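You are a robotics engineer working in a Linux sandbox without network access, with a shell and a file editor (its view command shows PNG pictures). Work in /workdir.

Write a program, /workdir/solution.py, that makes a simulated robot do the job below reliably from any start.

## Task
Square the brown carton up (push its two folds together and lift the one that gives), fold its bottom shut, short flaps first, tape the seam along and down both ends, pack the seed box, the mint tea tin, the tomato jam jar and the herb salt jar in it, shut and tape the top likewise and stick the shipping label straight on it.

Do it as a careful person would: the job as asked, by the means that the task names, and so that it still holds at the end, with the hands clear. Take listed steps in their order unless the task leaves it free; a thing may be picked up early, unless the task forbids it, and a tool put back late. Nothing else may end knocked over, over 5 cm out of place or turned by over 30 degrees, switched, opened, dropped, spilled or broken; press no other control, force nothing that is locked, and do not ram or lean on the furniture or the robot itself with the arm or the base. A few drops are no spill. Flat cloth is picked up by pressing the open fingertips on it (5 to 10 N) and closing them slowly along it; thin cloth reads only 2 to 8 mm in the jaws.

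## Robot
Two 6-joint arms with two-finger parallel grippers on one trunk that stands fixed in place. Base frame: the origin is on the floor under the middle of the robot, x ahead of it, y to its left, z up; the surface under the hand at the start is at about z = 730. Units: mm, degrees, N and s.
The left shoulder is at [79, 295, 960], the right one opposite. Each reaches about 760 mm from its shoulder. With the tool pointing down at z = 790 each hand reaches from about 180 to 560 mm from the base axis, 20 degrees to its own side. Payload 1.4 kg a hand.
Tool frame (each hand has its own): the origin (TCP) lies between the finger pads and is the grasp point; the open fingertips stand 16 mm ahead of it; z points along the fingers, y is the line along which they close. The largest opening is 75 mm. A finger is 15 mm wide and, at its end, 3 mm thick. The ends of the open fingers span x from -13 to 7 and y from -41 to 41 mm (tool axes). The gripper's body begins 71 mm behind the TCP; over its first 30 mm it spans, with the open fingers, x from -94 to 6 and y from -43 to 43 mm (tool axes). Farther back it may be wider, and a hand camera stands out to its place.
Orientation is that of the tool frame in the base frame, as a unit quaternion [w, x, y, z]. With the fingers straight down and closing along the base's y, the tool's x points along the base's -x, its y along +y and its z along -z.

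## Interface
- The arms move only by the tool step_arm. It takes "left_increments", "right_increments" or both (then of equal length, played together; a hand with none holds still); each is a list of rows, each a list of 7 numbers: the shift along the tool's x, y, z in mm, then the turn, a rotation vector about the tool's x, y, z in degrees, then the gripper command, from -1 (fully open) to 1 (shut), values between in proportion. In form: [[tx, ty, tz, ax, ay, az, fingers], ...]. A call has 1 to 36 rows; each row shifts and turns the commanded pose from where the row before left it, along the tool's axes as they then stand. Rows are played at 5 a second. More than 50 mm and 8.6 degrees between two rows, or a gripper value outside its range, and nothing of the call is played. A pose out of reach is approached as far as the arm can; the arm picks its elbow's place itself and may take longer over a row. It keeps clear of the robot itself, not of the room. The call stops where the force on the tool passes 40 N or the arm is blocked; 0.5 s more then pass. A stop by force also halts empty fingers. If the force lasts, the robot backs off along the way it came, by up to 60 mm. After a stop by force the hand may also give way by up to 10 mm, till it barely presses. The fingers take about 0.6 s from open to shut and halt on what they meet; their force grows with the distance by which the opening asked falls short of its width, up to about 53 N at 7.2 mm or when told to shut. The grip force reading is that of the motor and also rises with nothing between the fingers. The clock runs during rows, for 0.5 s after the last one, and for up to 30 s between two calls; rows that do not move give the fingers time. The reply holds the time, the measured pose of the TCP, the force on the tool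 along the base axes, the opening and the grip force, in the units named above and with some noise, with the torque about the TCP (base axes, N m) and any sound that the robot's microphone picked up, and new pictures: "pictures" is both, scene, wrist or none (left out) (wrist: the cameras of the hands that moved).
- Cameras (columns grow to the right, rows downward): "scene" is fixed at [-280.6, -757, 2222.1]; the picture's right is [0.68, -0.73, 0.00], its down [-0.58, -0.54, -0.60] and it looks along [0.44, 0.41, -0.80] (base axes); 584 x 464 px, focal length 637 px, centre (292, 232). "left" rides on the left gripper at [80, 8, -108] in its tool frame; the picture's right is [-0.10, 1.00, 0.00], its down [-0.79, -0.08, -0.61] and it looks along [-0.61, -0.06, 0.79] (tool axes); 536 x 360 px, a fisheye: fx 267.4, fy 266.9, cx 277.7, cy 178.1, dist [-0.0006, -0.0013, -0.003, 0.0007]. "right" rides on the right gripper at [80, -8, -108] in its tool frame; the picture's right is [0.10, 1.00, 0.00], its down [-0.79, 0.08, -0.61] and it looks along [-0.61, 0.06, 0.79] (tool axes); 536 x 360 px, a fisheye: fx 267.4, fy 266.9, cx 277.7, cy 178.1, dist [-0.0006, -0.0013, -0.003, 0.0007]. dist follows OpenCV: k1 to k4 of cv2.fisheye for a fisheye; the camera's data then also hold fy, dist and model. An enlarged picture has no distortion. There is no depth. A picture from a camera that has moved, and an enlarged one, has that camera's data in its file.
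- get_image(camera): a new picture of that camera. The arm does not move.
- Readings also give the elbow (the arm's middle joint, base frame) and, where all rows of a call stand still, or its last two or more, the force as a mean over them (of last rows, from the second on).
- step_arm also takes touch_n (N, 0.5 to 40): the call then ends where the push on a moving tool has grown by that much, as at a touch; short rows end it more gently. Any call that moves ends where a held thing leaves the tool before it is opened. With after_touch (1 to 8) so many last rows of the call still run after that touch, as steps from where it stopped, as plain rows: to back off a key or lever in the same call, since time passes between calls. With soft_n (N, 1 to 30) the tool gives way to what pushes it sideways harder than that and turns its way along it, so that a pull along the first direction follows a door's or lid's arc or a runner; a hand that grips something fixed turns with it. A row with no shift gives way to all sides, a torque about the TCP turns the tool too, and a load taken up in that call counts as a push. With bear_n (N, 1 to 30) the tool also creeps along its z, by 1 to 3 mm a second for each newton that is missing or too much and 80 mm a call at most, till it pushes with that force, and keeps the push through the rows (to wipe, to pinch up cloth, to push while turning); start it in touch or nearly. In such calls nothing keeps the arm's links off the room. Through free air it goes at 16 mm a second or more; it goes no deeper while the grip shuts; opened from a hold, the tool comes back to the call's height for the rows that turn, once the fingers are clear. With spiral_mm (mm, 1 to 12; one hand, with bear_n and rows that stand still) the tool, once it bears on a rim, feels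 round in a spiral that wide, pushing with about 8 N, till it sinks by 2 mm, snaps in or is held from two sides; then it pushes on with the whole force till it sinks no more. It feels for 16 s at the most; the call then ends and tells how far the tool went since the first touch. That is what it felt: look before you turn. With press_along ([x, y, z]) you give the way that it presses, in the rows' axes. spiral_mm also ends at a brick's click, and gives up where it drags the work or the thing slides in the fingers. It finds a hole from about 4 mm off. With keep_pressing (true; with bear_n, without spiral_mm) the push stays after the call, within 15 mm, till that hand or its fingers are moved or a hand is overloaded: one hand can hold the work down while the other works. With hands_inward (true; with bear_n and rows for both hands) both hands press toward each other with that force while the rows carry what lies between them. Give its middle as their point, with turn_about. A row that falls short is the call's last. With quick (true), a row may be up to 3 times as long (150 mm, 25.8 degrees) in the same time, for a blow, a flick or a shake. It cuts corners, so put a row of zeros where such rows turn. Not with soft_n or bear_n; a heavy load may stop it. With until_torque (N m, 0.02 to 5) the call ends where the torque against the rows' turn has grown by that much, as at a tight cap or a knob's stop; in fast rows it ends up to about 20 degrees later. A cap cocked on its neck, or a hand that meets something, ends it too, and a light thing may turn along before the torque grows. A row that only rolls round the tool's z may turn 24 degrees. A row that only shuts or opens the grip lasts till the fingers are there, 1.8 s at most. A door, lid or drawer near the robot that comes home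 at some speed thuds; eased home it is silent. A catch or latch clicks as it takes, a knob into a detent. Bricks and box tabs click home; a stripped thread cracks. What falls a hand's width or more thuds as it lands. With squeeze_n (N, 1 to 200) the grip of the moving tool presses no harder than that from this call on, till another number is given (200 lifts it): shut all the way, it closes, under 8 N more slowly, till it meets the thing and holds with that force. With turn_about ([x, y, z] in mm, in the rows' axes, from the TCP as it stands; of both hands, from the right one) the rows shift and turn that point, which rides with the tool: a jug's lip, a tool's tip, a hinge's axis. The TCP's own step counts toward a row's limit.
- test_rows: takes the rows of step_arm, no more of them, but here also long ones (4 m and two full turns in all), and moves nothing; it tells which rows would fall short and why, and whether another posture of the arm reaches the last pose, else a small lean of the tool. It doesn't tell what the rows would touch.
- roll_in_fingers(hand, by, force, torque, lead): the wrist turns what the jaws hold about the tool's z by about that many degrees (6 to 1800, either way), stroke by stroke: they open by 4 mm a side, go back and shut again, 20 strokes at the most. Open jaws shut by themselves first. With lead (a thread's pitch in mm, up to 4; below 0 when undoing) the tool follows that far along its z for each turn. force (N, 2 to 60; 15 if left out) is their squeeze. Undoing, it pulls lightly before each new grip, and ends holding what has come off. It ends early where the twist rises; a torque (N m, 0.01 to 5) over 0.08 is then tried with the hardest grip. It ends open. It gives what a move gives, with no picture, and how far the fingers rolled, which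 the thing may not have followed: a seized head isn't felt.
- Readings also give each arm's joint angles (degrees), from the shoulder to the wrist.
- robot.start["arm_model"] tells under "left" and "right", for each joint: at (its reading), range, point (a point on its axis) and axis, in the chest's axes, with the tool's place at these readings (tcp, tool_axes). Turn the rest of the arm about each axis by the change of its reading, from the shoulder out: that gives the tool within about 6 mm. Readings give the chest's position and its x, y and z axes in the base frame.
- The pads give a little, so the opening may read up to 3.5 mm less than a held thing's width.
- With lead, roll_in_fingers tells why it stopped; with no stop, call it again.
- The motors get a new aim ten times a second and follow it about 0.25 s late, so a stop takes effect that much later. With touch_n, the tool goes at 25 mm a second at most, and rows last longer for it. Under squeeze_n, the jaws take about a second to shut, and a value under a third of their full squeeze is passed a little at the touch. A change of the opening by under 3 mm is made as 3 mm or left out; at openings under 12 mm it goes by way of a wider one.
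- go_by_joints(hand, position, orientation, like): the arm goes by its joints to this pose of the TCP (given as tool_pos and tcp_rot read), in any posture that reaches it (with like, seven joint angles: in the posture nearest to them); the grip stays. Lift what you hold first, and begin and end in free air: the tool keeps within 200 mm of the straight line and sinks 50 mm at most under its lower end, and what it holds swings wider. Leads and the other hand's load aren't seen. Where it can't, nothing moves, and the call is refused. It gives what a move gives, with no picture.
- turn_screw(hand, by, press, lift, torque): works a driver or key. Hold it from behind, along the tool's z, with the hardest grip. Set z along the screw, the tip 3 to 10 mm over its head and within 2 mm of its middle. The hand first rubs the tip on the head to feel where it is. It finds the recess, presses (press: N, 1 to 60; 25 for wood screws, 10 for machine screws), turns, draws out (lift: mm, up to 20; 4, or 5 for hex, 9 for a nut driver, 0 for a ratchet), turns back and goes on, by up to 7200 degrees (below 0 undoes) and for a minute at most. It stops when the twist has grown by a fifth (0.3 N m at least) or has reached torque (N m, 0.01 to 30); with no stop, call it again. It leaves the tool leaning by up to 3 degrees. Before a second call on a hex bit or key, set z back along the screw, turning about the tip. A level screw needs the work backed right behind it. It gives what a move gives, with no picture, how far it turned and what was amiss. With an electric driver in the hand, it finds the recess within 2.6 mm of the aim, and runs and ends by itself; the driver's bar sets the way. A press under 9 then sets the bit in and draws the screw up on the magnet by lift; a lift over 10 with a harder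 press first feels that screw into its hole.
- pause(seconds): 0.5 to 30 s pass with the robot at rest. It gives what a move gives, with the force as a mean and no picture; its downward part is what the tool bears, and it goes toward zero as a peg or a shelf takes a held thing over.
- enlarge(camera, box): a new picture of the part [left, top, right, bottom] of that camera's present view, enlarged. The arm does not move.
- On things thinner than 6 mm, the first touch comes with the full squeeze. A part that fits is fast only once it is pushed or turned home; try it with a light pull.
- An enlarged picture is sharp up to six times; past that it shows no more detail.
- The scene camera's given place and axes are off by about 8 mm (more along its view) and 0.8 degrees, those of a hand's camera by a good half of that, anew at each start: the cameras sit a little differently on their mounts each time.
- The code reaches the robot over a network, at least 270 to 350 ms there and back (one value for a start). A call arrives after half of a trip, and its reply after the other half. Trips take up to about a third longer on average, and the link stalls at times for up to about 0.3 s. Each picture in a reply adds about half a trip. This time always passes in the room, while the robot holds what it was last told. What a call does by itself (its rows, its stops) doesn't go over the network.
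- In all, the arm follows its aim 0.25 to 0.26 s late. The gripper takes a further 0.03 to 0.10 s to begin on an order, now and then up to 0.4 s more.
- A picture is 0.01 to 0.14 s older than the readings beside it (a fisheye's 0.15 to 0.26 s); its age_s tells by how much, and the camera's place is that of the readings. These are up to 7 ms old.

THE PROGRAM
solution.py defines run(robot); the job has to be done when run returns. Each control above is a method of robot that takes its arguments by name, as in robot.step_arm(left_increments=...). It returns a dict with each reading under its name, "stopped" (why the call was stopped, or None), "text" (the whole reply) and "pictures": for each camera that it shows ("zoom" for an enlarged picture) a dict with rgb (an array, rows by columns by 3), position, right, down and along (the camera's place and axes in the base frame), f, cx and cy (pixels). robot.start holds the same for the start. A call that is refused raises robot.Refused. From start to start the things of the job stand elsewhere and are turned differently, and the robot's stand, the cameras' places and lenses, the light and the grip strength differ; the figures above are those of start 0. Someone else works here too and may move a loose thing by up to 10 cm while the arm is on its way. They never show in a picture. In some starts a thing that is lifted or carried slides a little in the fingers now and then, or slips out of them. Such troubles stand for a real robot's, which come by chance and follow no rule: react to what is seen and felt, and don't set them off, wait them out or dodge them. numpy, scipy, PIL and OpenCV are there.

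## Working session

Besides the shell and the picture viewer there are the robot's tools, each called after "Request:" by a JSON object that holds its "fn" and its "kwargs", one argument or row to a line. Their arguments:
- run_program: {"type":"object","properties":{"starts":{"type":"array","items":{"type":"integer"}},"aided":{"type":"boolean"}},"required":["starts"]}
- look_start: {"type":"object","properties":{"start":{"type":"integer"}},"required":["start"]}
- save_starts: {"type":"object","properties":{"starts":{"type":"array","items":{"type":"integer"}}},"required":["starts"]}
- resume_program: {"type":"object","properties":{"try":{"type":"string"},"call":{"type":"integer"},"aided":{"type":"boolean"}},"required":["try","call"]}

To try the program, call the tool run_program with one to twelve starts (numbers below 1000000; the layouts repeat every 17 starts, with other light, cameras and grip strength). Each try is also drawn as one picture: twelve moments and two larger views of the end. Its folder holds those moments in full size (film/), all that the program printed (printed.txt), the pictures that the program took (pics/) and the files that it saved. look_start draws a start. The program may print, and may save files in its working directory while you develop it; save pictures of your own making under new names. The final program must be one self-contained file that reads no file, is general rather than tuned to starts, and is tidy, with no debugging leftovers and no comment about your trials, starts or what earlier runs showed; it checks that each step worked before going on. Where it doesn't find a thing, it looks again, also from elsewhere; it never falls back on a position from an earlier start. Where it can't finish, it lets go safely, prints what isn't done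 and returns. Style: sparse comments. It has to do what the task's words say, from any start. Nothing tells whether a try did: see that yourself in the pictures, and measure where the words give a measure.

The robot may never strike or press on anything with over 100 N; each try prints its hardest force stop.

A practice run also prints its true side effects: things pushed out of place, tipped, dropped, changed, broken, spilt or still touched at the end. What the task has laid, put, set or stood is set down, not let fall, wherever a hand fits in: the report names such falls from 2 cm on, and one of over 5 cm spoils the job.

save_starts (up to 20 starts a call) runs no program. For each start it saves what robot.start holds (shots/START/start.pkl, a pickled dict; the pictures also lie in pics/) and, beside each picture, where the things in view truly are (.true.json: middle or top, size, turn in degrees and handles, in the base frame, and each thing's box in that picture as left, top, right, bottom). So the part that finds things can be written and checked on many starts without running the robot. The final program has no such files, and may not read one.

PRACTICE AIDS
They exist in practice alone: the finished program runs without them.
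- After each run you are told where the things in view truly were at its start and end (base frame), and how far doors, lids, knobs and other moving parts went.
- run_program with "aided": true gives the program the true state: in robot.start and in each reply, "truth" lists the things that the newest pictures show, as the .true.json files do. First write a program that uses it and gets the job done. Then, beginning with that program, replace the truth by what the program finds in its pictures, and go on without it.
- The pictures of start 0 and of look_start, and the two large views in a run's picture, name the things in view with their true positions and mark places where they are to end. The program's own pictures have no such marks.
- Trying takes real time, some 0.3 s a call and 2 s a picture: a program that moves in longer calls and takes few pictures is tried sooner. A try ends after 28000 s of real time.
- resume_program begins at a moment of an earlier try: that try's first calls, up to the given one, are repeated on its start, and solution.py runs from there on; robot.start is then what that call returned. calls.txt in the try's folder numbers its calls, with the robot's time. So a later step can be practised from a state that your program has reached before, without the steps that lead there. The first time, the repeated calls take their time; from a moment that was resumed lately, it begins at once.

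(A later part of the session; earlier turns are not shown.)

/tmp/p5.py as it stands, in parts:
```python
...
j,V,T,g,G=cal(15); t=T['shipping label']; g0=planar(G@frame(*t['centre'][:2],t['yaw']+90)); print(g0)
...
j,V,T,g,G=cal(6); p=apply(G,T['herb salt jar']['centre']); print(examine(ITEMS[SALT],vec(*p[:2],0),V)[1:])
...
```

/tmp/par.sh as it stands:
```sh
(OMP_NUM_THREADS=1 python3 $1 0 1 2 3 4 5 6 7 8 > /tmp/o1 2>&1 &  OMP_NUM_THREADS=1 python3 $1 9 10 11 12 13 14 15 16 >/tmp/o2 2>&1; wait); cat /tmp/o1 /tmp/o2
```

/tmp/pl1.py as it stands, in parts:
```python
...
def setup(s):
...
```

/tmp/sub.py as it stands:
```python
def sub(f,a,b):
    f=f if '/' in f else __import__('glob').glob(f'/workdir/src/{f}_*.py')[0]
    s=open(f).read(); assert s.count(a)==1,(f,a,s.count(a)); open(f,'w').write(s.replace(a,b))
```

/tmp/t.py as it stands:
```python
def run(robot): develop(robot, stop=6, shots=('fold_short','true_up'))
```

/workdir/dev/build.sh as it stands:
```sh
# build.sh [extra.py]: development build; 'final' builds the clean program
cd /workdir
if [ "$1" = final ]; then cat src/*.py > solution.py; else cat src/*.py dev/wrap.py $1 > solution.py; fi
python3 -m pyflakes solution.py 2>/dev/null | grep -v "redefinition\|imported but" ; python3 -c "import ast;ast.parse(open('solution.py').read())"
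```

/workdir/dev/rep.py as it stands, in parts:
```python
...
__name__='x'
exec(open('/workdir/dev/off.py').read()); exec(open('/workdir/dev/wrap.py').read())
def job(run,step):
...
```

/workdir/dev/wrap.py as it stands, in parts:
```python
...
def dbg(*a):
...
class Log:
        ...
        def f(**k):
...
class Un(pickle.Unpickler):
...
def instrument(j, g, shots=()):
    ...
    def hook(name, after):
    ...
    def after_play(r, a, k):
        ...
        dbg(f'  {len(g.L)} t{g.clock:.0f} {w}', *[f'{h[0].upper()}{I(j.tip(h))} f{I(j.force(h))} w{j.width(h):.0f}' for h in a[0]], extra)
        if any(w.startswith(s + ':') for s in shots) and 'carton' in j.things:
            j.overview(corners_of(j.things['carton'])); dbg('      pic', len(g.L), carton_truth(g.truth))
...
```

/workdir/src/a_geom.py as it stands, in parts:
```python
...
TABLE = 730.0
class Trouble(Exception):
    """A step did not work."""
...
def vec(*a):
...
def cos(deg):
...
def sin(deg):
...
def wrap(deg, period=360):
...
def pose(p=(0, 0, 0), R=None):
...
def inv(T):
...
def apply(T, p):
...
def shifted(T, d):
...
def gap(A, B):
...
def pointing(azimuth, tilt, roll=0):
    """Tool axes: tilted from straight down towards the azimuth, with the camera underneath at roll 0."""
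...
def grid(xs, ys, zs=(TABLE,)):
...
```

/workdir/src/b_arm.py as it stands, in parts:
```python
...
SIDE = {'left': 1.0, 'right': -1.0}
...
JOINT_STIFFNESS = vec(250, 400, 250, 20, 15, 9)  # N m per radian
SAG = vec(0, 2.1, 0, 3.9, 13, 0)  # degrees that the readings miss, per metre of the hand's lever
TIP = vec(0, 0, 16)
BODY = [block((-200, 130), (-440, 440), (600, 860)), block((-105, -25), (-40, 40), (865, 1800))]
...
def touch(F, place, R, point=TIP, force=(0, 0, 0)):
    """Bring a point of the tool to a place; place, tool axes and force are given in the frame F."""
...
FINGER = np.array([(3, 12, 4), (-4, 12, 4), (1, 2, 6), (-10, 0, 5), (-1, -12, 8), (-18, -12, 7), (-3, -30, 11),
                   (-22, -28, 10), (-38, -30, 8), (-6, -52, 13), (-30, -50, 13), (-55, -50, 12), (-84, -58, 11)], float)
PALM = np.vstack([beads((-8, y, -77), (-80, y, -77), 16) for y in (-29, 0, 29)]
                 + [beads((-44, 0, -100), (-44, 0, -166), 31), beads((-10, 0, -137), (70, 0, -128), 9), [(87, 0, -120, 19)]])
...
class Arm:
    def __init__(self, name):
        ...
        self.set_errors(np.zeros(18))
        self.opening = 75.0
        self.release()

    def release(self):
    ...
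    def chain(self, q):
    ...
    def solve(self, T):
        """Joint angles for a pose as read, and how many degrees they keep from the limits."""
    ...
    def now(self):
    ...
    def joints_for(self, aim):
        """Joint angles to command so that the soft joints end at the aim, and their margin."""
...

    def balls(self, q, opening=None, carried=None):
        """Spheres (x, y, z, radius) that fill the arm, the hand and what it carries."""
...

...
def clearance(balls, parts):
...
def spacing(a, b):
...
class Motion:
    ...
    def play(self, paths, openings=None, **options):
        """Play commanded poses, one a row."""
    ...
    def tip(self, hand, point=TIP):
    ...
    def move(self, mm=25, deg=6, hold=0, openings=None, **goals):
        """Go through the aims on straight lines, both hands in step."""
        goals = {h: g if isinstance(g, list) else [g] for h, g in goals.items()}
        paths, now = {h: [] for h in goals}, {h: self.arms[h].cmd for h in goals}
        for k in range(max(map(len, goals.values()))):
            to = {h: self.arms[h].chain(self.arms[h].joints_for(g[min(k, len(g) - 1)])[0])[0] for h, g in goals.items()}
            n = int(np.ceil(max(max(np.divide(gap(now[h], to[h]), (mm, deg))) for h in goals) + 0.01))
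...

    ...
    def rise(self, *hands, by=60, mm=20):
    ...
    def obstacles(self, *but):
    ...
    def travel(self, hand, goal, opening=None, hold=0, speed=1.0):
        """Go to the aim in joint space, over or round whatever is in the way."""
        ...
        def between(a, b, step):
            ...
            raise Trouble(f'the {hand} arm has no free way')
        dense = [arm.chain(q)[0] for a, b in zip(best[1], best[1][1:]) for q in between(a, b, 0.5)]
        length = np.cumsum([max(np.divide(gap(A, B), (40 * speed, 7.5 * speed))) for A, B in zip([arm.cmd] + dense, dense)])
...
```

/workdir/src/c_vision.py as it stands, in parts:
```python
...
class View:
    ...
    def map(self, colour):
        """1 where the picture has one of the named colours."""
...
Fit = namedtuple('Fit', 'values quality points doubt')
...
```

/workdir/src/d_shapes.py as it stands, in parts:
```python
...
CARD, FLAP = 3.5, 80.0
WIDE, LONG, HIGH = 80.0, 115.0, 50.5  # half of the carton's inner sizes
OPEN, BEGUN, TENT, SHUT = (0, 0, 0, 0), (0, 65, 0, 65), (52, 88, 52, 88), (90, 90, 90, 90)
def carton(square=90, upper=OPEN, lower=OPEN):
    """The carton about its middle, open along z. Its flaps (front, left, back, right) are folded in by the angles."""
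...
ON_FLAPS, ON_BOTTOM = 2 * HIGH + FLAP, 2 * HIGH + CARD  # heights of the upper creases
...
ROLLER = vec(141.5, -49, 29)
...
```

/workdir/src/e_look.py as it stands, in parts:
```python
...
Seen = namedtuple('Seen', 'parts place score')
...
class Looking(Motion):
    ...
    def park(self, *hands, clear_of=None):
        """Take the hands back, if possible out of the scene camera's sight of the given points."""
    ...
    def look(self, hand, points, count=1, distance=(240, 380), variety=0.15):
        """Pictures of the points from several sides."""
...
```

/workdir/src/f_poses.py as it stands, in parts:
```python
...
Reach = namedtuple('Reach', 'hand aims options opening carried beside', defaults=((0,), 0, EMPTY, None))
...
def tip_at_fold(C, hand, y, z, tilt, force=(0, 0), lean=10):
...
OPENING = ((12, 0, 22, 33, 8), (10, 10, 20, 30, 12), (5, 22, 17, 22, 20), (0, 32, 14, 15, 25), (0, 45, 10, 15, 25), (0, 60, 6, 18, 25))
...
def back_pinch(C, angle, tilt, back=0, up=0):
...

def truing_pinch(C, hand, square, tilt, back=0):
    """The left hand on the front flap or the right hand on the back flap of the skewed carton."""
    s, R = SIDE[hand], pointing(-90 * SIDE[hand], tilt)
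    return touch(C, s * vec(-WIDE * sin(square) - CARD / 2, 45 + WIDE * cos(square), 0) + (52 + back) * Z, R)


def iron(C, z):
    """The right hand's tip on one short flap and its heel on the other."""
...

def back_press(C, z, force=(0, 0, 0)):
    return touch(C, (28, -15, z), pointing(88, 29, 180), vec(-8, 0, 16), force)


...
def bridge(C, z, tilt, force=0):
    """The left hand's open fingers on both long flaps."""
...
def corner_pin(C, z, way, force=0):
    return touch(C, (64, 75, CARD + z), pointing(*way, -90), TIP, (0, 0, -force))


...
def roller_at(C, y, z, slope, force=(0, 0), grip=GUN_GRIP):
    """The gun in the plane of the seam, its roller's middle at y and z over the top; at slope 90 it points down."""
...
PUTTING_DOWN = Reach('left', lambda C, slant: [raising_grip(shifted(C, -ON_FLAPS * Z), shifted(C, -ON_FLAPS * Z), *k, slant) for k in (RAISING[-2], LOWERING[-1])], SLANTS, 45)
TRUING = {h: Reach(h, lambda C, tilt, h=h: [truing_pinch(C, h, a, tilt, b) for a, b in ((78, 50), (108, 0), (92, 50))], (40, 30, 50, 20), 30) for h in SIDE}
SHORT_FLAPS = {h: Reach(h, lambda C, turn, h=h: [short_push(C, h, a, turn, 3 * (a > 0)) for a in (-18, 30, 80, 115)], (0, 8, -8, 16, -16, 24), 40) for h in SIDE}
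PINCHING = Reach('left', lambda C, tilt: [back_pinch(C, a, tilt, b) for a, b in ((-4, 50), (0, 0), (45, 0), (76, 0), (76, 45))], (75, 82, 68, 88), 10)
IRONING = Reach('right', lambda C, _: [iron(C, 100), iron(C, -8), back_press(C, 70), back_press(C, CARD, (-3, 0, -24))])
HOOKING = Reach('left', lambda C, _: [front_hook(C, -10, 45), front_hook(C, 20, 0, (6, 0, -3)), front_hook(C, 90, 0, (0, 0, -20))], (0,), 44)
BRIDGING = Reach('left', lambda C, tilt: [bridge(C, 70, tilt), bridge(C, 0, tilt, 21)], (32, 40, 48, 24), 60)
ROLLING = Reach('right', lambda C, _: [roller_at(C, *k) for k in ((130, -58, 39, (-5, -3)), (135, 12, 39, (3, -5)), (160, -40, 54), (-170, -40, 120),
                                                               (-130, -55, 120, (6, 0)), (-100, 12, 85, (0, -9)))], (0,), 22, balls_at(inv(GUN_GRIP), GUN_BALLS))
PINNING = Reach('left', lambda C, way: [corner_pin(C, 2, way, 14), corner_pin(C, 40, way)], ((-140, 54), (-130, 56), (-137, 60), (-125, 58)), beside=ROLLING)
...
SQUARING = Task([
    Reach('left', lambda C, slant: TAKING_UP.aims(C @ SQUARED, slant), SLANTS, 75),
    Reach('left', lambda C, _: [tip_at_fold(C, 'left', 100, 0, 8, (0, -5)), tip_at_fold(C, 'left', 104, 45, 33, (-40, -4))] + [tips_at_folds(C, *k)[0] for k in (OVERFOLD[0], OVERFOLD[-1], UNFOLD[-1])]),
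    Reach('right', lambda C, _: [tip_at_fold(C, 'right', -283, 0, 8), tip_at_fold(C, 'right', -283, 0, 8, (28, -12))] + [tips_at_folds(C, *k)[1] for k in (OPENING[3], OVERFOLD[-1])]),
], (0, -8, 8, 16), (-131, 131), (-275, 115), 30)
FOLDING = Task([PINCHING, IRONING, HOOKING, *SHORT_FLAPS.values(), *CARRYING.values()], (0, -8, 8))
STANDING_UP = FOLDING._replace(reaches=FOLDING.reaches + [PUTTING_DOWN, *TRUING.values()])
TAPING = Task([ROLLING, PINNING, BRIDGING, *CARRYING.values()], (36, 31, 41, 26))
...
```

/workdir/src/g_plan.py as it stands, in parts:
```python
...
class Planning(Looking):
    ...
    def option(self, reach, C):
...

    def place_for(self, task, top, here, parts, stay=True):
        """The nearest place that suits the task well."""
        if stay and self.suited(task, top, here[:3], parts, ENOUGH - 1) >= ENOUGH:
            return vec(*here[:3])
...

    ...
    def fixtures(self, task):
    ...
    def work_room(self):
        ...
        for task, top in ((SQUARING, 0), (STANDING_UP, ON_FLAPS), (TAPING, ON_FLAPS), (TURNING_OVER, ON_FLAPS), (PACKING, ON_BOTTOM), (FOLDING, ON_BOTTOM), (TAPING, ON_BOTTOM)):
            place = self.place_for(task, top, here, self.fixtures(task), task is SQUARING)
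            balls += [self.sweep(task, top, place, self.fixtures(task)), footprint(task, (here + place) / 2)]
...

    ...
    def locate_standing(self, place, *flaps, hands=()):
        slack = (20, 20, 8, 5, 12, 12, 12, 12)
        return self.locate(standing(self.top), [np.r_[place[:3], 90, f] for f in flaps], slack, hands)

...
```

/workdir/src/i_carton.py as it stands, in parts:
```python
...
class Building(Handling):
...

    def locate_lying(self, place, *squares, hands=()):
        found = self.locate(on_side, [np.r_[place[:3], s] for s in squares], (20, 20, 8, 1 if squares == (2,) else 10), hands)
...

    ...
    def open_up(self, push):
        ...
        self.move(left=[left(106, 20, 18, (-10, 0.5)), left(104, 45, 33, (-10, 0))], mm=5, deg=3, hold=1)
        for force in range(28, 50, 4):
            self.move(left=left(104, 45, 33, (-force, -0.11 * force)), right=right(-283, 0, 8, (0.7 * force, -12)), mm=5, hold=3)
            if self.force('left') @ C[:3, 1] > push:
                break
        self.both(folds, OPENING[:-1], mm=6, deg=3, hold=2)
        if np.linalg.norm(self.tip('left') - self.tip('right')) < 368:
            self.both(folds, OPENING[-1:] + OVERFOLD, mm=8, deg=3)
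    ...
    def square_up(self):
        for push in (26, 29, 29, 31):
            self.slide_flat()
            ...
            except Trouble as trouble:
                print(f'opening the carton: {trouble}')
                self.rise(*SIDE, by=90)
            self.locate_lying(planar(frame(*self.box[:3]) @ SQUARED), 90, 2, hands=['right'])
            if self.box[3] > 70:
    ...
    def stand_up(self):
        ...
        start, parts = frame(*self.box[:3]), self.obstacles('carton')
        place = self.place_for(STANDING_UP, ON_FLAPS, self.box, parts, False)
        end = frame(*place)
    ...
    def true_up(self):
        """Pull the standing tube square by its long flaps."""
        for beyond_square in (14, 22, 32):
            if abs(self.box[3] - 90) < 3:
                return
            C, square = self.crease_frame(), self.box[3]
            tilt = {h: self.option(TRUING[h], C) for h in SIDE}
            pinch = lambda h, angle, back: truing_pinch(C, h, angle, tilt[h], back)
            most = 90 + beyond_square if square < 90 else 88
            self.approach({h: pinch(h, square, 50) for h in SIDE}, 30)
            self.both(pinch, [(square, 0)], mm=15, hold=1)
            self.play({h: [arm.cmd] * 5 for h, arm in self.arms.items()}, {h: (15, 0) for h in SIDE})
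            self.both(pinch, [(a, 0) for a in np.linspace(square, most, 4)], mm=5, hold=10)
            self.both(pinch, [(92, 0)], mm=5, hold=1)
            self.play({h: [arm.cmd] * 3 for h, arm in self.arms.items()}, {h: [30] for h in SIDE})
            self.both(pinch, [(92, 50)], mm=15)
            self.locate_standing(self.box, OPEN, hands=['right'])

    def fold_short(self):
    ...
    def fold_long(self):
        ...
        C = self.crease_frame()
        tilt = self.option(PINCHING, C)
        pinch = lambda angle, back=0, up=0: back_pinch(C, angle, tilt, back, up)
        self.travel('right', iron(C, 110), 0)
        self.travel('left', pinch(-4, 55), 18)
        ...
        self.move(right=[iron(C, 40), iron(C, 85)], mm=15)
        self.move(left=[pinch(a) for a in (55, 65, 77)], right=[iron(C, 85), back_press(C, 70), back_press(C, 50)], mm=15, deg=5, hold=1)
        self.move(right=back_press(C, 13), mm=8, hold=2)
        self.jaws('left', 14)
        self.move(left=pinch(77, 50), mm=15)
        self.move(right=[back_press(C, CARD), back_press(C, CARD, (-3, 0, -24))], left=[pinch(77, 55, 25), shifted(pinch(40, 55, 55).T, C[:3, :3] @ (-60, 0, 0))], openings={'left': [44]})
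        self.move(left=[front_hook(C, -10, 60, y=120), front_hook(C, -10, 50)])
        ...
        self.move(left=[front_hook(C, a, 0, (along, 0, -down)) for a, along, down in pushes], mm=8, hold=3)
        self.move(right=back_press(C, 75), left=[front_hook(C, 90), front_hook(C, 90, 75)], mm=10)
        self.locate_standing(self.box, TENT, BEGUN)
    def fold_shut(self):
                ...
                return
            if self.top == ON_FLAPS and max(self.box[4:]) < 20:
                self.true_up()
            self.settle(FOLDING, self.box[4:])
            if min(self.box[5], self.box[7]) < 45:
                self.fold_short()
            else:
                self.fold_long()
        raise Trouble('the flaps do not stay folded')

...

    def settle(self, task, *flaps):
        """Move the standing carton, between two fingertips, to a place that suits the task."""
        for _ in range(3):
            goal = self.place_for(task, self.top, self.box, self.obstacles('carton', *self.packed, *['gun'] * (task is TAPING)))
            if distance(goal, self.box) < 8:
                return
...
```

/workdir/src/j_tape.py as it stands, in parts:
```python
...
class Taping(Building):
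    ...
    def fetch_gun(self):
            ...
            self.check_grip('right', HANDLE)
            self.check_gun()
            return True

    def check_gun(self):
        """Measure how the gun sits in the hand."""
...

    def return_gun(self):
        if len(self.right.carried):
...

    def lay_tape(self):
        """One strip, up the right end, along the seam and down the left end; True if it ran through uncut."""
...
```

```bash
cd /workdir; cat > /tmp/e1.py <<'E'
exec(open('/tmp/sub.py').read())
# friction lead
sub('b',"SAG = vec(","FRICTION = vec(0.1, 0.22, 0.2, 0.5, 0.55, 0.55)  # degrees by which the joints stay behind\nSAG = vec(")
sub('b',"""        self.opening = 75.0
        self.release()""","""        self.opening, self.last_stop, self.slack = 75.0, np.zeros(6), np.zeros(6)
        self.release()""")
sub('b',"""    def balls(self, q, opening=None""","""    def lead(self, q):
        \"\"\"By how much to aim beyond the next stop q, to make up for friction.\"\"\"
        self.slack, self.last_stop = np.clip(self.slack + q - self.last_stop, -FRICTION, FRICTION), q
        return self.slack

    def command(self, aim):
        unloaded = self.joints_for(aim.T if isinstance(aim, Aim) else aim)[0]
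        return self.chain(self.joints_for(aim)[0] + self.lead(unloaded))[0]

    def balls(self, q, opening=None""")
sub('b',"self.arms[h].chain(self.arms[h].joints_for(g[min(k, len(g) - 1)])[0])[0] for h","self.arms[h].command(g[min(k, len(g) - 1)]) for h")
sub('b',"""        dense = [arm.chain(q)[0] for a, b in zip(best[1], best[1][1:]) for q in between(a, b, 0.5)]""",
"""        stops = [start] + [q + arm.lead(q) for q in best[1][1:]]
        dense = [arm.chain(q)[0] for a, b in zip(stops, stops[1:]) for q in between(a, b, 0.5)]""")
# poses
sub('f','''def truing_pinch(C, hand, square, tilt, back=0):
    """The left hand on the front flap or the right hand on the back flap of the skewed carton."""
    s, R = SIDE[hand], pointing(-90 * SIDE[hand], tilt)
    return touch(C, s * vec(-WIDE * sin(square) - CARD / 2, 45 + WIDE * cos(square), 0) + (52 + back) * Z, R)
''','''def truing_pinch(C, hand, square, tilt, up=0, flap=0):
    """The left hand on the back flap or the right hand on the front flap of the skewed carton."""
    s, R = SIDE[hand], pointing(-90 * SIDE[hand], tilt)
    spot = s * vec(WIDE * sin(square) + CARD / 2 - 66 * sin(flap), 48 - WIDE * cos(square), 0) + (66 * cos(flap) + up) * Z
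    return touch(C, spot, R, vec(0, 0, 0))
''')
sub('f',"for a, b in ((78, 50), (108, 0), (92, 50))], (40, 30, 50, 20), 30) for h in SIDE}","for a, b in ((80, 38), (106, 0), (92, 38))], tilts, 40)\n          for h, tilts in (('left', (60, 68, 52)), ('right', (35, 45, 25)))}")
sub('f','''def back_press(C, z, force=(0, 0, 0)):
    return touch(C, (28, -15, z), pointing(88, 29, 180), vec(-8, 0, 16), force)''','''def back_press(C, azimuth, z, force=0):
    return touch(C, (36, -15, z), pointing(azimuth, 29, 180), vec(-8, 0, 16), (0, 0, -force))''')
sub('f',"IRONING = Reach('right', lambda C, _: [iron(C, 100), iron(C, -8), back_press(C, 70), back_press(C, CARD, (-3, 0, -24))])",
"IRONING = Reach('right', lambda C, azimuth: [iron(C, 100), iron(C, -8), back_press(C, azimuth, 70), back_press(C, azimuth, CARD, 24)], (100, 95, 88))")
sub('f',"(64, 75, CARD + z)","(56, 75, CARD + z)")
sub('f',"(32, 40, 48, 24), 60)","(32, 40, 48, 24), 75)")
sub('f',"((130, -58, 39, (-5, -3)), (135, 12, 39, (3, -5)),","((130, -58, 39, (-5, -1)), (135, 12, 39, (0, -4)),")
sub('f',"tip_at_fold(C, 'left', 104, 45, 33, (-40, -4))","tip_at_fold(C, 'left', 104, 45, 33, (-46, -5))")
sub('f',"tip_at_fold(C, 'right', -283, 0, 8, (28, -12))","tip_at_fold(C, 'right', -283, 0, 8, (32, -12))")
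# carton
sub('i',"""        for force in range(28, 50, 4):
            self.move(left=left(104, 45, 33, (-force, -0.11 * force)), right=right(-283, 0, 8, (0.7 * force, -12)), mm=5, hold=3)
            if self.force('left') @ C[:3, 1] > push:
                break
        self.both(folds, OPENING[:-1], mm=6, deg=3, hold=2)
        if np.linalg.norm(self.tip('left') - self.tip('right')) < 368:""","""        span = lambda: np.linalg.norm(self.tip('left') - self.tip('right'))
        flat = span()
        for force in range(32, 57, 4):
            self.move(left=left(104, 45, 33, (-force, -0.11 * force)), right=right(-283, 0, 8, (0.7 * force, -12)), mm=6, hold=3)
            if self.force('left') @ C[:3, 1] > push or span() < flat - 24:
                break
        self.both(folds, OPENING[:-1], mm=6, deg=3, hold=2)
        if span() < 368:""")
sub('i',"for push in (26, 29, 29, 31):","for push in (29, 32, 32, 34):")
sub('i',"""        for beyond_square in (14, 22, 32):
            if abs(self.box[3] - 90) < 3:
                return
            C, square = self.crease_frame(), self.box[3]
            tilt = {h: self.option(TRUING[h], C) for h in SIDE}
            pinch = lambda h, angle, back: truing_pinch(C, h, angle, tilt[h], back)
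            most = 90 + beyond_square if square < 90 else 88
            self.approach({h: pinch(h, square, 50) for h in SIDE}, 30)
            self.both(pinch, [(square, 0)], mm=15, hold=1)
            self.play({h: [arm.cmd] * 5 for h, arm in self.arms.items()}, {h: (15, 0) for h in SIDE})
            self.both(pinch, [(a, 0) for a in np.linspace(square, most, 4)], mm=5, hold=10)
            self.both(pinch, [(92, 0)], mm=5, hold=1)
            self.play({h: [arm.cmd] * 3 for h, arm in self.arms.items()}, {h: [30] for h in SIDE})
            self.both(pinch, [(92, 50)], mm=15)
            self.locate_standing(self.box, OPEN, hands=['right'])
""","""        for most in (104, 116, 128):
            if 88.5 < self.box[3] < 95:
                return
            C, square = self.crease_frame(), self.box[3]
            tilt, flap = {h: self.option(TRUING[h], C) for h in SIDE}, {'left': self.box[6], 'right': self.box[4]}
            pinch = lambda h, angle, up=0, bent=0: truing_pinch(C, h, angle, tilt[h], up, bent * flap[h] - 2 * (1 - bent))
            self.approach({h: pinch(h, square, 45, 1) for h in SIDE}, 40)
            self.both(pinch, [(square, 0, 1)], mm=15, hold=1)
            self.play({h: [arm.cmd] * 5 for h, arm in self.arms.items()}, {h: (20, 0) for h in SIDE}, squeeze_n=200)
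            self.both(pinch, [(a,) for a in np.linspace(square, most if square < 90 else 90, 4)], mm=5, hold=5)
            self.both(pinch, [(91,)], mm=5, hold=1)
            self.both(pinch, [(91,)] * 3 + [(91, 45)], mm=15, openings={h: [40] for h in SIDE})
            self.locate_standing(self.box, OPEN, hands=['right'])
""")
sub('i',"""        tilt = self.option(PINCHING, C)
        pinch = lambda angle, back=0, up=0: back_pinch(C, angle, tilt, back, up)
""","""        tilt, azimuth = self.option(PINCHING, C), self.option(IRONING, C)
        pinch = lambda angle, back=0, up=0: back_pinch(C, angle, tilt, back, up)
        press = lambda *k: back_press(C, azimuth, *k)
""")
sub('i',"back_press(C, 70), back_press(C, 50)]","press(70), press(50)]")
sub('i',"self.move(right=back_press(C, 13), mm=8, hold=2)","self.move(right=press(12), mm=8, hold=2)")
sub('i',"right=[back_press(C, CARD), back_press(C, CARD, (-3, 0, -24))]","right=[press(CARD), press(CARD, 24)]")
sub('i',"right=back_press(C, 75)","right=press(75)")
sub('i',"""            if self.top == ON_FLAPS and max(self.box[4:]) < 20:
                self.true_up()
            self.settle(FOLDING, self.box[4:])
            if min(self.box[5], self.box[7]) < 45:
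                self.fold_short()
            else:
                self.fold_long()
""","""            begun = min(self.box[5], self.box[7]) > 40 and self.box[3] > 80
            try:
                if begun:
                    self.settle(FOLDING, BEGUN, leeway=5)
                    self.fold_long()
                    continue
                self.settle(STANDING_UP if self.top == ON_FLAPS else FOLDING, self.box[4:], leeway=3 * (self.top == ON_FLAPS))
                if self.top == ON_FLAPS:
                    self.true_up()
                self.fold_short()
            except Trouble as trouble:
                self.back_off(trouble)
                self.locate_standing(self.box, OPEN, BEGUN, TENT, hands=['right'])
""")
sub('i',"""    def settle(self, task, *flaps):""","""    def settle(self, task, *flaps, leeway=0):""")
sub('i',"""            goal = self.place_for(task, self.top, self.box, self.obstacles('carton', *self.packed, *['gun'] * (task is TAPING)))
""","""            goal = self.place_for(task, self.top, self.box, self.obstacles('carton', *self.packed, *['gun'] * (task is TAPING)), ENOUGH - leeway)
""")
sub('i',"""                print(f'opening the carton: {trouble}')
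                self.rise(*SIDE, by=90)
""","""                self.back_off(trouble)
""")
sub('i',"""    def locate_lying(""","""    def back_off(self, trouble):
        \"\"\"After a mishap, open the empty hands and draw them back and up.\"\"\"
        print(f'Trying again: {trouble}')
        empty = {h: arm for h, arm in self.arms.items() if not len(arm.carried)}
        self.move(hold=3, openings={h: [max(arm.opening, 20)] for h, arm in empty.items()}, **{h: arm.now() for h, arm in self.arms.items()})
        self.move(mm=15, **{h: shifted(arm.now() @ pose(-40 * Z), 50 * Z) for h, arm in self.arms.items() if self.tip(h)[2] < TABLE + self.top + 110})

    def locate_lying(""")
sub('i',"place = self.place_for(STANDING_UP, ON_FLAPS, self.box, parts, False)","place = self.place_for(STANDING_UP, ON_FLAPS, self.box, parts, np.inf)")
sub('g',"""    def place_for(self, task, top, here, parts, stay=True):
        \"\"\"The nearest place that suits the task well.\"\"\"
        if stay and self.suited(task, top, here[:3], parts, ENOUGH - 1) >= ENOUGH:""","""    def place_for(self, task, top, here, parts, enough=ENOUGH):
        \"\"\"The present place if it suits the task enough, else the nearest that suits it well.\"\"\"
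        if self.suited(task, top, here[:3], parts, enough - 1) >= enough:""")
sub('g',"self.fixtures(task), task is SQUARING)","self.fixtures(task), ENOUGH if task is SQUARING else np.inf)")
sub('g',"slack = (20, 20, 8, 5, 12, 12, 12, 12)","slack = (20, 20, 8, 5, 12, 5, 12, 5)")
sub('b',"""        goals = {h: g if isinstance(g, list) else [g] for h, g in goals.items()}
""","""        if not goals:
            return
        goals = {h: g if isinstance(g, list) else [g] for h, g in goals.items()}
""")
# tape
s=open('/workdir/src/j_tape.py').read()
a=s.index("    def check_gun(self):"); b=s.index("    def return_gun(self):")
s=s[:a]+s[b:]
s=s.replace("            self.check_gun()\n","")
a=s.index("    def lay_tape(self):")
s=s[:a]+'''    def hearing(self, sound):
        return any(sound in s for s in self.heard)

    def lay_tape(self):
        """One strip, up the right end, along the seam and down the left end; True if it ran through uncut."""
        C = self.crease_frame()
        tilt, way = self.option(BRIDGING, C), self.option(PINNING, C)
        roller = lambda y, z, slope, along=0, down=0: roller_at(C, y, z, slope, (along, -down), self.grip)
        reached = lambda: apply(inv(C), self.tip('right', apply(inv(self.grip), ROLLER)))[1:] - (0, CARD)
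        self.travel('left', bridge(C, 75, tilt), 75)
        self.move(left=[bridge(C, 45, tilt), bridge(C, 22, tilt, 3)], mm=8)
        self.move(left=[bridge(C, 10, tilt, 10), bridge(C, 0, tilt, 21)], mm=6, hold=2, openings={'left': (70, 64, 58, 52, 46, 40)})
        self.move(right=roller(-150, -55, 120), mm=15, deg=4, hold=1)
        self.move(right=[roller(-130.5, -55, 120), roller(-130.5, -55, 120, 6)], mm=5, hold=2)
        self.heard = []
        self.move(right=roller(-130.5, -5, 115, 5), mm=8, deg=4)
        self.move(right=[roller(-118.5 - 12 * cos(a), 12 * sin(a), 115 - a / 6, 5 * cos(a), 8 * sin(a)) for a in (0, 20, 45, 70, 90)], mm=4, deg=4, hold=2)
        self.move(right=[roller(y, 12, 85, 0, 9) for y in (-100, -70, -30)], mm=7, deg=3, hold=2)
        self.move(left=[bridge(C, 0, tilt), bridge(C, 45, tilt)], mm=12)
        self.move(left=corner_pin(C, 40, way), openings={'left': [0]})
        self.move(left=[corner_pin(C, 8, way), corner_pin(C, -2, way)], mm=8, hold=2)
        self.move(left=corner_pin(C, self.tip('left')[2] - C[2, 3] - CARD - 2, way, 11), mm=8, hold=1)
        self.move(right=[roller(35, 12, 70, 0, 8), roller(90, 11, 42, 0, 6)], mm=10, deg=4, hold=2)
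        lag, level = reached() - (90, 0)
        for y in range(122, 160, 7):
            self.move(right=roller(y - lag, min(level, 12) + 3, 39, 0, 4), mm=6, hold=2)
            if reached()[1] < level - 5:
                break
        self.move(right=[roller(max(reached()[0], 132), -12, 39), roller(130, -14, 39, -4, 1)], mm=5, hold=2)
        self.move(right=roller(130, -45, 39, -5, 1), mm=5)
        whole, self.heard = self.hearing('rip') and not self.hearing('snap'), []
        self.move(right=roller(130, -58, 39, -5, 1), mm=5, hold=2)
        for slope in (54, 60, 66):
            self.move(right=roller(130, -58, slope, -5, 1), mm=5, deg=4, hold=2)
            if self.hearing('snap') or not whole:
                break
        self.move(right=[roller(162, -50, slope), roller(162, 40, 75)], mm=15, deg=4)
        self.move(right=roller(-190, 45, 110), left=[corner_pin(C, 30, way), corner_pin(C, 70, way)])
        return whole

    def tape(self):
        for _ in range(3):
            self.settle(TAPING, TENT, SHUT)
            self.park('left')
            self.with_gun(self.fetch_gun)
            try:
                whole = self.lay_tape()
            except Trouble as trouble:
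                whole = False
                self.back_off(trouble)
            self.park('left')
            self.with_gun(self.return_gun)
            self.locate_standing(self.box, SHUT, TENT)
            if whole and min(self.box[4], self.box[6]) > 80:
                return
        raise Trouble('the tape does not hold')


'''
open('/workdir/src/j_tape.py','w').write(s)
E
python3 /tmp/e1.py && sh dev/build.sh /tmp/t.py; grep -n "check_gun" dev/wrap.py; sh /tmp/par.sh /tmp/pl1.py
```

```text
67:    if hasattr(j, 'check_gun'): hook('check_gun', lambda r, a, k: dbg('GUN', getattr(j, 'measured', r)))
0 e 220 455,-15,8:8 440,-75,8:8 425,-105,36:8 425,-105,16:8 425,-105,8:8 485,-120,0:8 470,-120,36:8 | way: ['toma'] t6
1 e 230 410,-150,16:8 425,-165,0:8 410,-165,31:8 410,-165,16:8 410,-165,8:8 425,-195,-8:8 395,-180,26:8 | way: ['seed', 'toma'] t3
2 e 330 485,-135,0:8 440,-150,0:8 500,-120,41:8 500,-120,16:8 470,-165,8:8 485,-165,0:8 485,-135,36:8 | way: ['toma'] t6
3 e 180 360,-37,0:4 440,-75,8:8 425,-105,36:8 425,-105,16:8 425,-120,8:8 485,-135,0:8 440,-150,31:8 | way: [] t8
4 e 230 410,-137,0:8 410,-150,0:8 395,-150,31:8 395,-150,16:8 395,-150,8:8 425,-195,-8:8 395,-180,26:8 | way: ['seed', 'toma'] t3
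5 e 330 510,-87,0:8 440,-135,0:8 500,-120,41:8 500,-120,16:8 470,-165,8:8 485,-165,0:8 485,-135,36:8 | way: [] t6
6 e 330 470,-75,8:8 440,-135,0:8 500,-120,41:8 500,-120,16:8 470,-165,8:8 485,-165,0:8 485,-135,36:8 | way: ['toma'] t5
7 e 230 410,-165,8:8 425,-165,0:8 410,-165,31:8 410,-165,16:8 410,-165,8:8 425,-195,-8:8 395,-180,26:8 | way: ['seed', 'toma'] t4
8 e 275 460,-137,0:8 440,-150,0:8 440,-150,36:8 440,-150,16:8 440,-150,8:8 485,-150,0:8 485,-135,36:8 | way: ['seed', 'toma'] t4
9 e 280 453,-174,2:8 425,-165,0:8 440,-195,31:8 440,-195,16:8 440,-195,8:8 440,-195,-8:8 440,-150,31:8 | way: ['seed'] t4
10 e 180 360,-237,0:8 380,-195,-8:7 365,-195,26:8 365,-195,16:8 365,-195,8:8 395,-210,-8:5 395,-180,26:8 | way: ['seed', 'herb', 'toma'] t12
11 e 330 510,-87,0:8 440,-135,0:8 500,-120,41:8 500,-120,16:8 470,-165,8:8 485,-165,0:8 485,-135,36:8 | way: ['toma'] t6
12 e 280 460,-37,0:8 440,-75,8:8 440,-75,41:8 440,-75,16:8 425,-105,8:8 485,-135,0:8 485,-135,36:8 | way: ['toma', 'mint'] t6
13 e 130 335,-120,16:5 380,-150,0:8 380,-150,31:8 380,-150,16:8 350,-150,8:8 425,-210,-8:7 395,-180,26:8 | way: ['toma', 'mint'] t9
14 e 230 350,-210,0:8 380,-150,0:8 395,-150,31:8 395,-150,16:8 395,-150,8:8 425,-195,-8:8 395,-180,26:8 | way: ['seed', 'herb'] t7
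15 e 240 395,-105,16:8 395,-150,0:8 395,-150,31:8 395,-150,16:8 395,-150,8:8 425,-195,-8:8 395,-180,26:8 | way: ['seed', 'toma'] t4
16 e 180 335,-155,-10:7 380,-150,0:8 380,-150,31:8 380,-150,16:8 380,-150,8:8 425,-195,-8:8 395,-180,26:8 | way: ['seed', 'toma'] t6
```

```bash
cd /workdir; cat > dev/dryrun.py <<'E'
# kinematic dry run of the whole job on layouts: python3 dev/dryrun.py 0 1 2
__name__='x'
exec(open('/workdir/dev/pl1.py').read())
import traceback,collections
I=lambda v:'('+','.join('%.0f'%x for x in v)+')' if v is not None else '-'
def where(): return next(f'{f.name}:{f.lineno}' for f in traceback.extract_stack()[::-1] if f.filename=='<string>' and f.name not in ('play','move','both','jaws','<lambda>','approach','travel','rise','<dictcomp>'))
def dry(s,verbose=False):
    global fit,examine
    j=setup(s); bad={}; clock=[0]; marks=[]
    fit=lambda shape,g,*a,**k: Fit(np.array(g,float),0.9,100,np.zeros(len(g)))
    examine=lambda parts,place,*a: Seen(parts,place,1)
    j.view=lambda *a: None; j.glance=lambda *a: []; j.check_grip=lambda *a: None; j.rest=lambda s: None
    j.force=lambda h: vec(0,40,0); j.hearing=lambda snd: snd=='rip' or not j.heard and where().endswith('x')
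    j.survey=lambda: None
    def flag(k,v):
        k=(where(),k); bad[k]=min(bad.get(k,99),v)
    def play(paths,openings=None,**o):
        n=max(map(len,paths.values())); clock[0]+=n/5+0.85
        for i in range(n):
            B={}
            for h,arm in j.arms.items():
                if h in paths:
                    T=paths[h][min(i,len(paths[h])-1)]
                    if openings and h in openings: arm.opening=openings[h][min(i,len(openings[h])-1)]
                    mm,deg=gap(arm.cmd,T)
                    if mm>49 or deg>8.5: flag(h[0]+'jump',-max(mm,deg))
                    arm.cmd=T
                q,m=arm.solve(arm.cmd); B[h]=arm.balls(q)
                if h in paths:
                    if m<0: flag(h[0]+'reach',m)
                    if i%2 and i<n-1: continue
                    c=clearance(B[h],BODY)
                    if c<0: flag(h[0]+'body',c)
                    for name,parts in j.things.items():
                        if name=='carton':
                            nb=len(B[h])-len(arm.carried)-len(PALM)-2*len(FINGER)
                            c=clearance(np.vstack([B[h][:nb],B[h][nb+2*len(FINGER):nb+2*len(FINGER)+len(PALM)]]),parts[::3])
                        else: c=clearance(B[h],parts)
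                        if c<0: flag(h[0]+name[:4],c)
                    c=(B[h][:,2]-B[h][:,3]).min()-TABLE
                    if c<-12: flag(h[0]+'table',c)
            if len(B)==2 and not(i%2 and i<n-1):
                c=spacing(*B.values())
                if c<0: flag('arms',c)
        for h in paths: j.arms[h].read=j.arms[h].chain(j.arms[h].last_stop)[0] if j.arms[h].last_stop.any() else j.arms[h].cmd
    j.play=play
    for name in ('settle','transfer','slide_flat','shift_gun','draw_near','true_up'):
        def w(*a,f=getattr(j,name),name=name,**k):
            t=clock[0]; r=f(*a,**k)
            if clock[0]>t: marks.append(name[:5]+(I(j.box[:3]) if name=='settle' else a[1].hand[0]+a[0][:2] if name=='transfer' else ''))
            return r
        setattr(j,name,w)
    t=time.time()
    try:
        for k,(what,step) in enumerate(j.steps()):
            step(); marks.append(f'|{k}')
            if k==2: j.box[3]=87
    except Exception: print(traceback.format_exc()[-500:])
    print(s,'clock %.0f cpu %.0f'%(clock[0],time.time()-t),*marks)
    print('   ',*[f'{w}/{k}{v:.0f}' for (w,k),v in bad.items()],flush=True)
for s in map(int,sys.argv[1:]): dry(s)
E
cp /tmp/pl1.py dev/pl1.py; cp /tmp/sub.py dev/sub.py; cp /tmp/par.sh dev/par.sh; (OMP_NUM_THREADS=1 timeout 500 python3 dev/dryrun.py 4 > /tmp/o1 2>&1 & OMP_NUM_THREADS=1 timeout 500 python3 dev/dryrun.py 2 >/tmp/o2 2>&1; wait); cat /tmp/o1 /tmp/o2
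```

```text
4 clock 1169 cpu 32 translto translse |0 |1 |2 true_ |3 settl(395,-150,31) shift |4 |5 settl(395,-150,8) translse transrse translto transrto translmi transrmi translhe transrhe |6 settl(425,-195,-8) |7 settl(395,-180,26) |8 shift |9 |10
    transfer:1384/ltoma-22 transfer:1384/lseed-21 transfer:1389/ltable-17 transfer:1393/ltable-30 transfer:1400/ltable-30 look:920/ljump-22 park:878/rjump-38 take_gun:1739/rgun-14 lay_tape:1846/arms-2 turn_over:1707/rcart-9 turn_over:1708/rcart-4 turn_over:1709/rcart-5 turn_over:1710/rcart-3 transfer:1373/rjump-32 transfer:1384/rseed-21 transfer:1389/rtable-17 transfer:1393/rtable-23 transfer:1400/rtable-23 shove:1487/rseed-17 shove:1488/rseed-18 transfer:1384/rtoma-16 transfer:1384/lmint-22 transfer:1384/rmint-15 transfer:1384/lherb-22 transfer:1384/rherb-17 fold_long:1653/lmint-8 fold_long:1654/lmint-4 lay_tape:1834/rtoma-15 lay_tape:1836/rtoma-9 lay_tape:1850/rmint-1 lay_tape:1852/rmint-14 lay_tape:1854/rmint-26 lay_tape:1857/rmint-25 stick_label:1912/llabe-3 stick_label:1913/llabe-5
2 clock 1214 cpu 44 translto |0 slide |1 |2 true_ |3 settl(500,-120,41) shift |4 |5 settl(470,-165,8) draw_ draw_ translse transrse translto transrto translmi transrmi translhe transrhe |6 settl(485,-165,0) |7 settl(485,-135,36) |8 shift |9 |10
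    transfer:1384/ltoma-24 slide_flat:1537/lreach-0 slide_flat:1538/lreach-0 slide_flat:1539/lreach-0 slide_flat:1540/lreach-0 park:878/ljump-43 true_up:1613/rjump-24 true_up:1613/lreach-0 take_gun:1739/rgun-14 turn_over:1707/rcart-5 turn_over:1708/rcart-8 turn_over:1709/rcart-10 turn_over:1710/rcart-5 draw_near:1430/lreach-0 draw_near:1431/lreach-0 draw_near:1431/lseed-12 draw_near:1432/lseed-4 transfer:1384/lseed-21 transfer:1389/ltable-17 transfer:1393/ltable-29 transfer:1400/ltable-29 transfer:1384/rseed-21 transfer:1389/rtable-17 transfer:1393/rtable-23 transfer:1400/rtable-23 shove:1487/rseed-16 shove:1488/rseed-18 transfer:1384/rtoma-16 transfer:1384/lmint-22 transfer:1373/rjump-28 transfer:1384/rmint-16 transfer:1384/lherb-22 transfer:1384/rherb-16 fold_short:1625/rreach-2 fold_short:1625/ljump-38 park:878/rjump-22 fold_long:1653/lmint-10 fold_long:1654/lmint-6 lay_tape:1834/rtoma-13 lay_tape:1836/rtoma-8 lay_tape:1846/arms-3 lay_tape:1852/rmint-12 lay_tape:1854/rmint-19 lay_tape:1857/rmint-18 stick_label:1906/ljump-29 stick_label:1912/llabe-4 stick_label:1913/llabe-5
```

```bash
cd /workdir; python3 - <<'E'
exec(open('/tmp/sub.py').read())
sub('/workdir/dev/wrap.py',"    if hasattr(j, 'check_gun'): hook('check_gun', lambda r, a, k: dbg('GUN', getattr(j, 'measured', r)))\n","""    def after_tape(r, a, k):
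        if 'ends' in shots:
            for h in SIDE:
                j.look(h, apply(j.crease_frame(), grid((-30, 30), [123 * SIDE[h]], (-70, 0))), 1, (230, 330)); dbg('      pic', len(g.L), 'end', h)
    hook('tape', after_tape)
""")
sub('/workdir/dev/wrap.py',"""        if any(w.startswith(s + ':')""","""        if w.startswith('lay_tape') and 'right' in a[0]:
            dbg('        roller', I(apply(inv(j.crease_frame()), j.tip('right', apply(inv(j.grip), ROLLER))) - CARD * Z))
        if any(w.startswith(s + ':')""")
E
echo "def run(robot): develop(robot, shots=('ends','stick_label','shove'))" > /tmp/t.py; sh dev/build.sh /tmp/t.py
```

```text
(no output)
```

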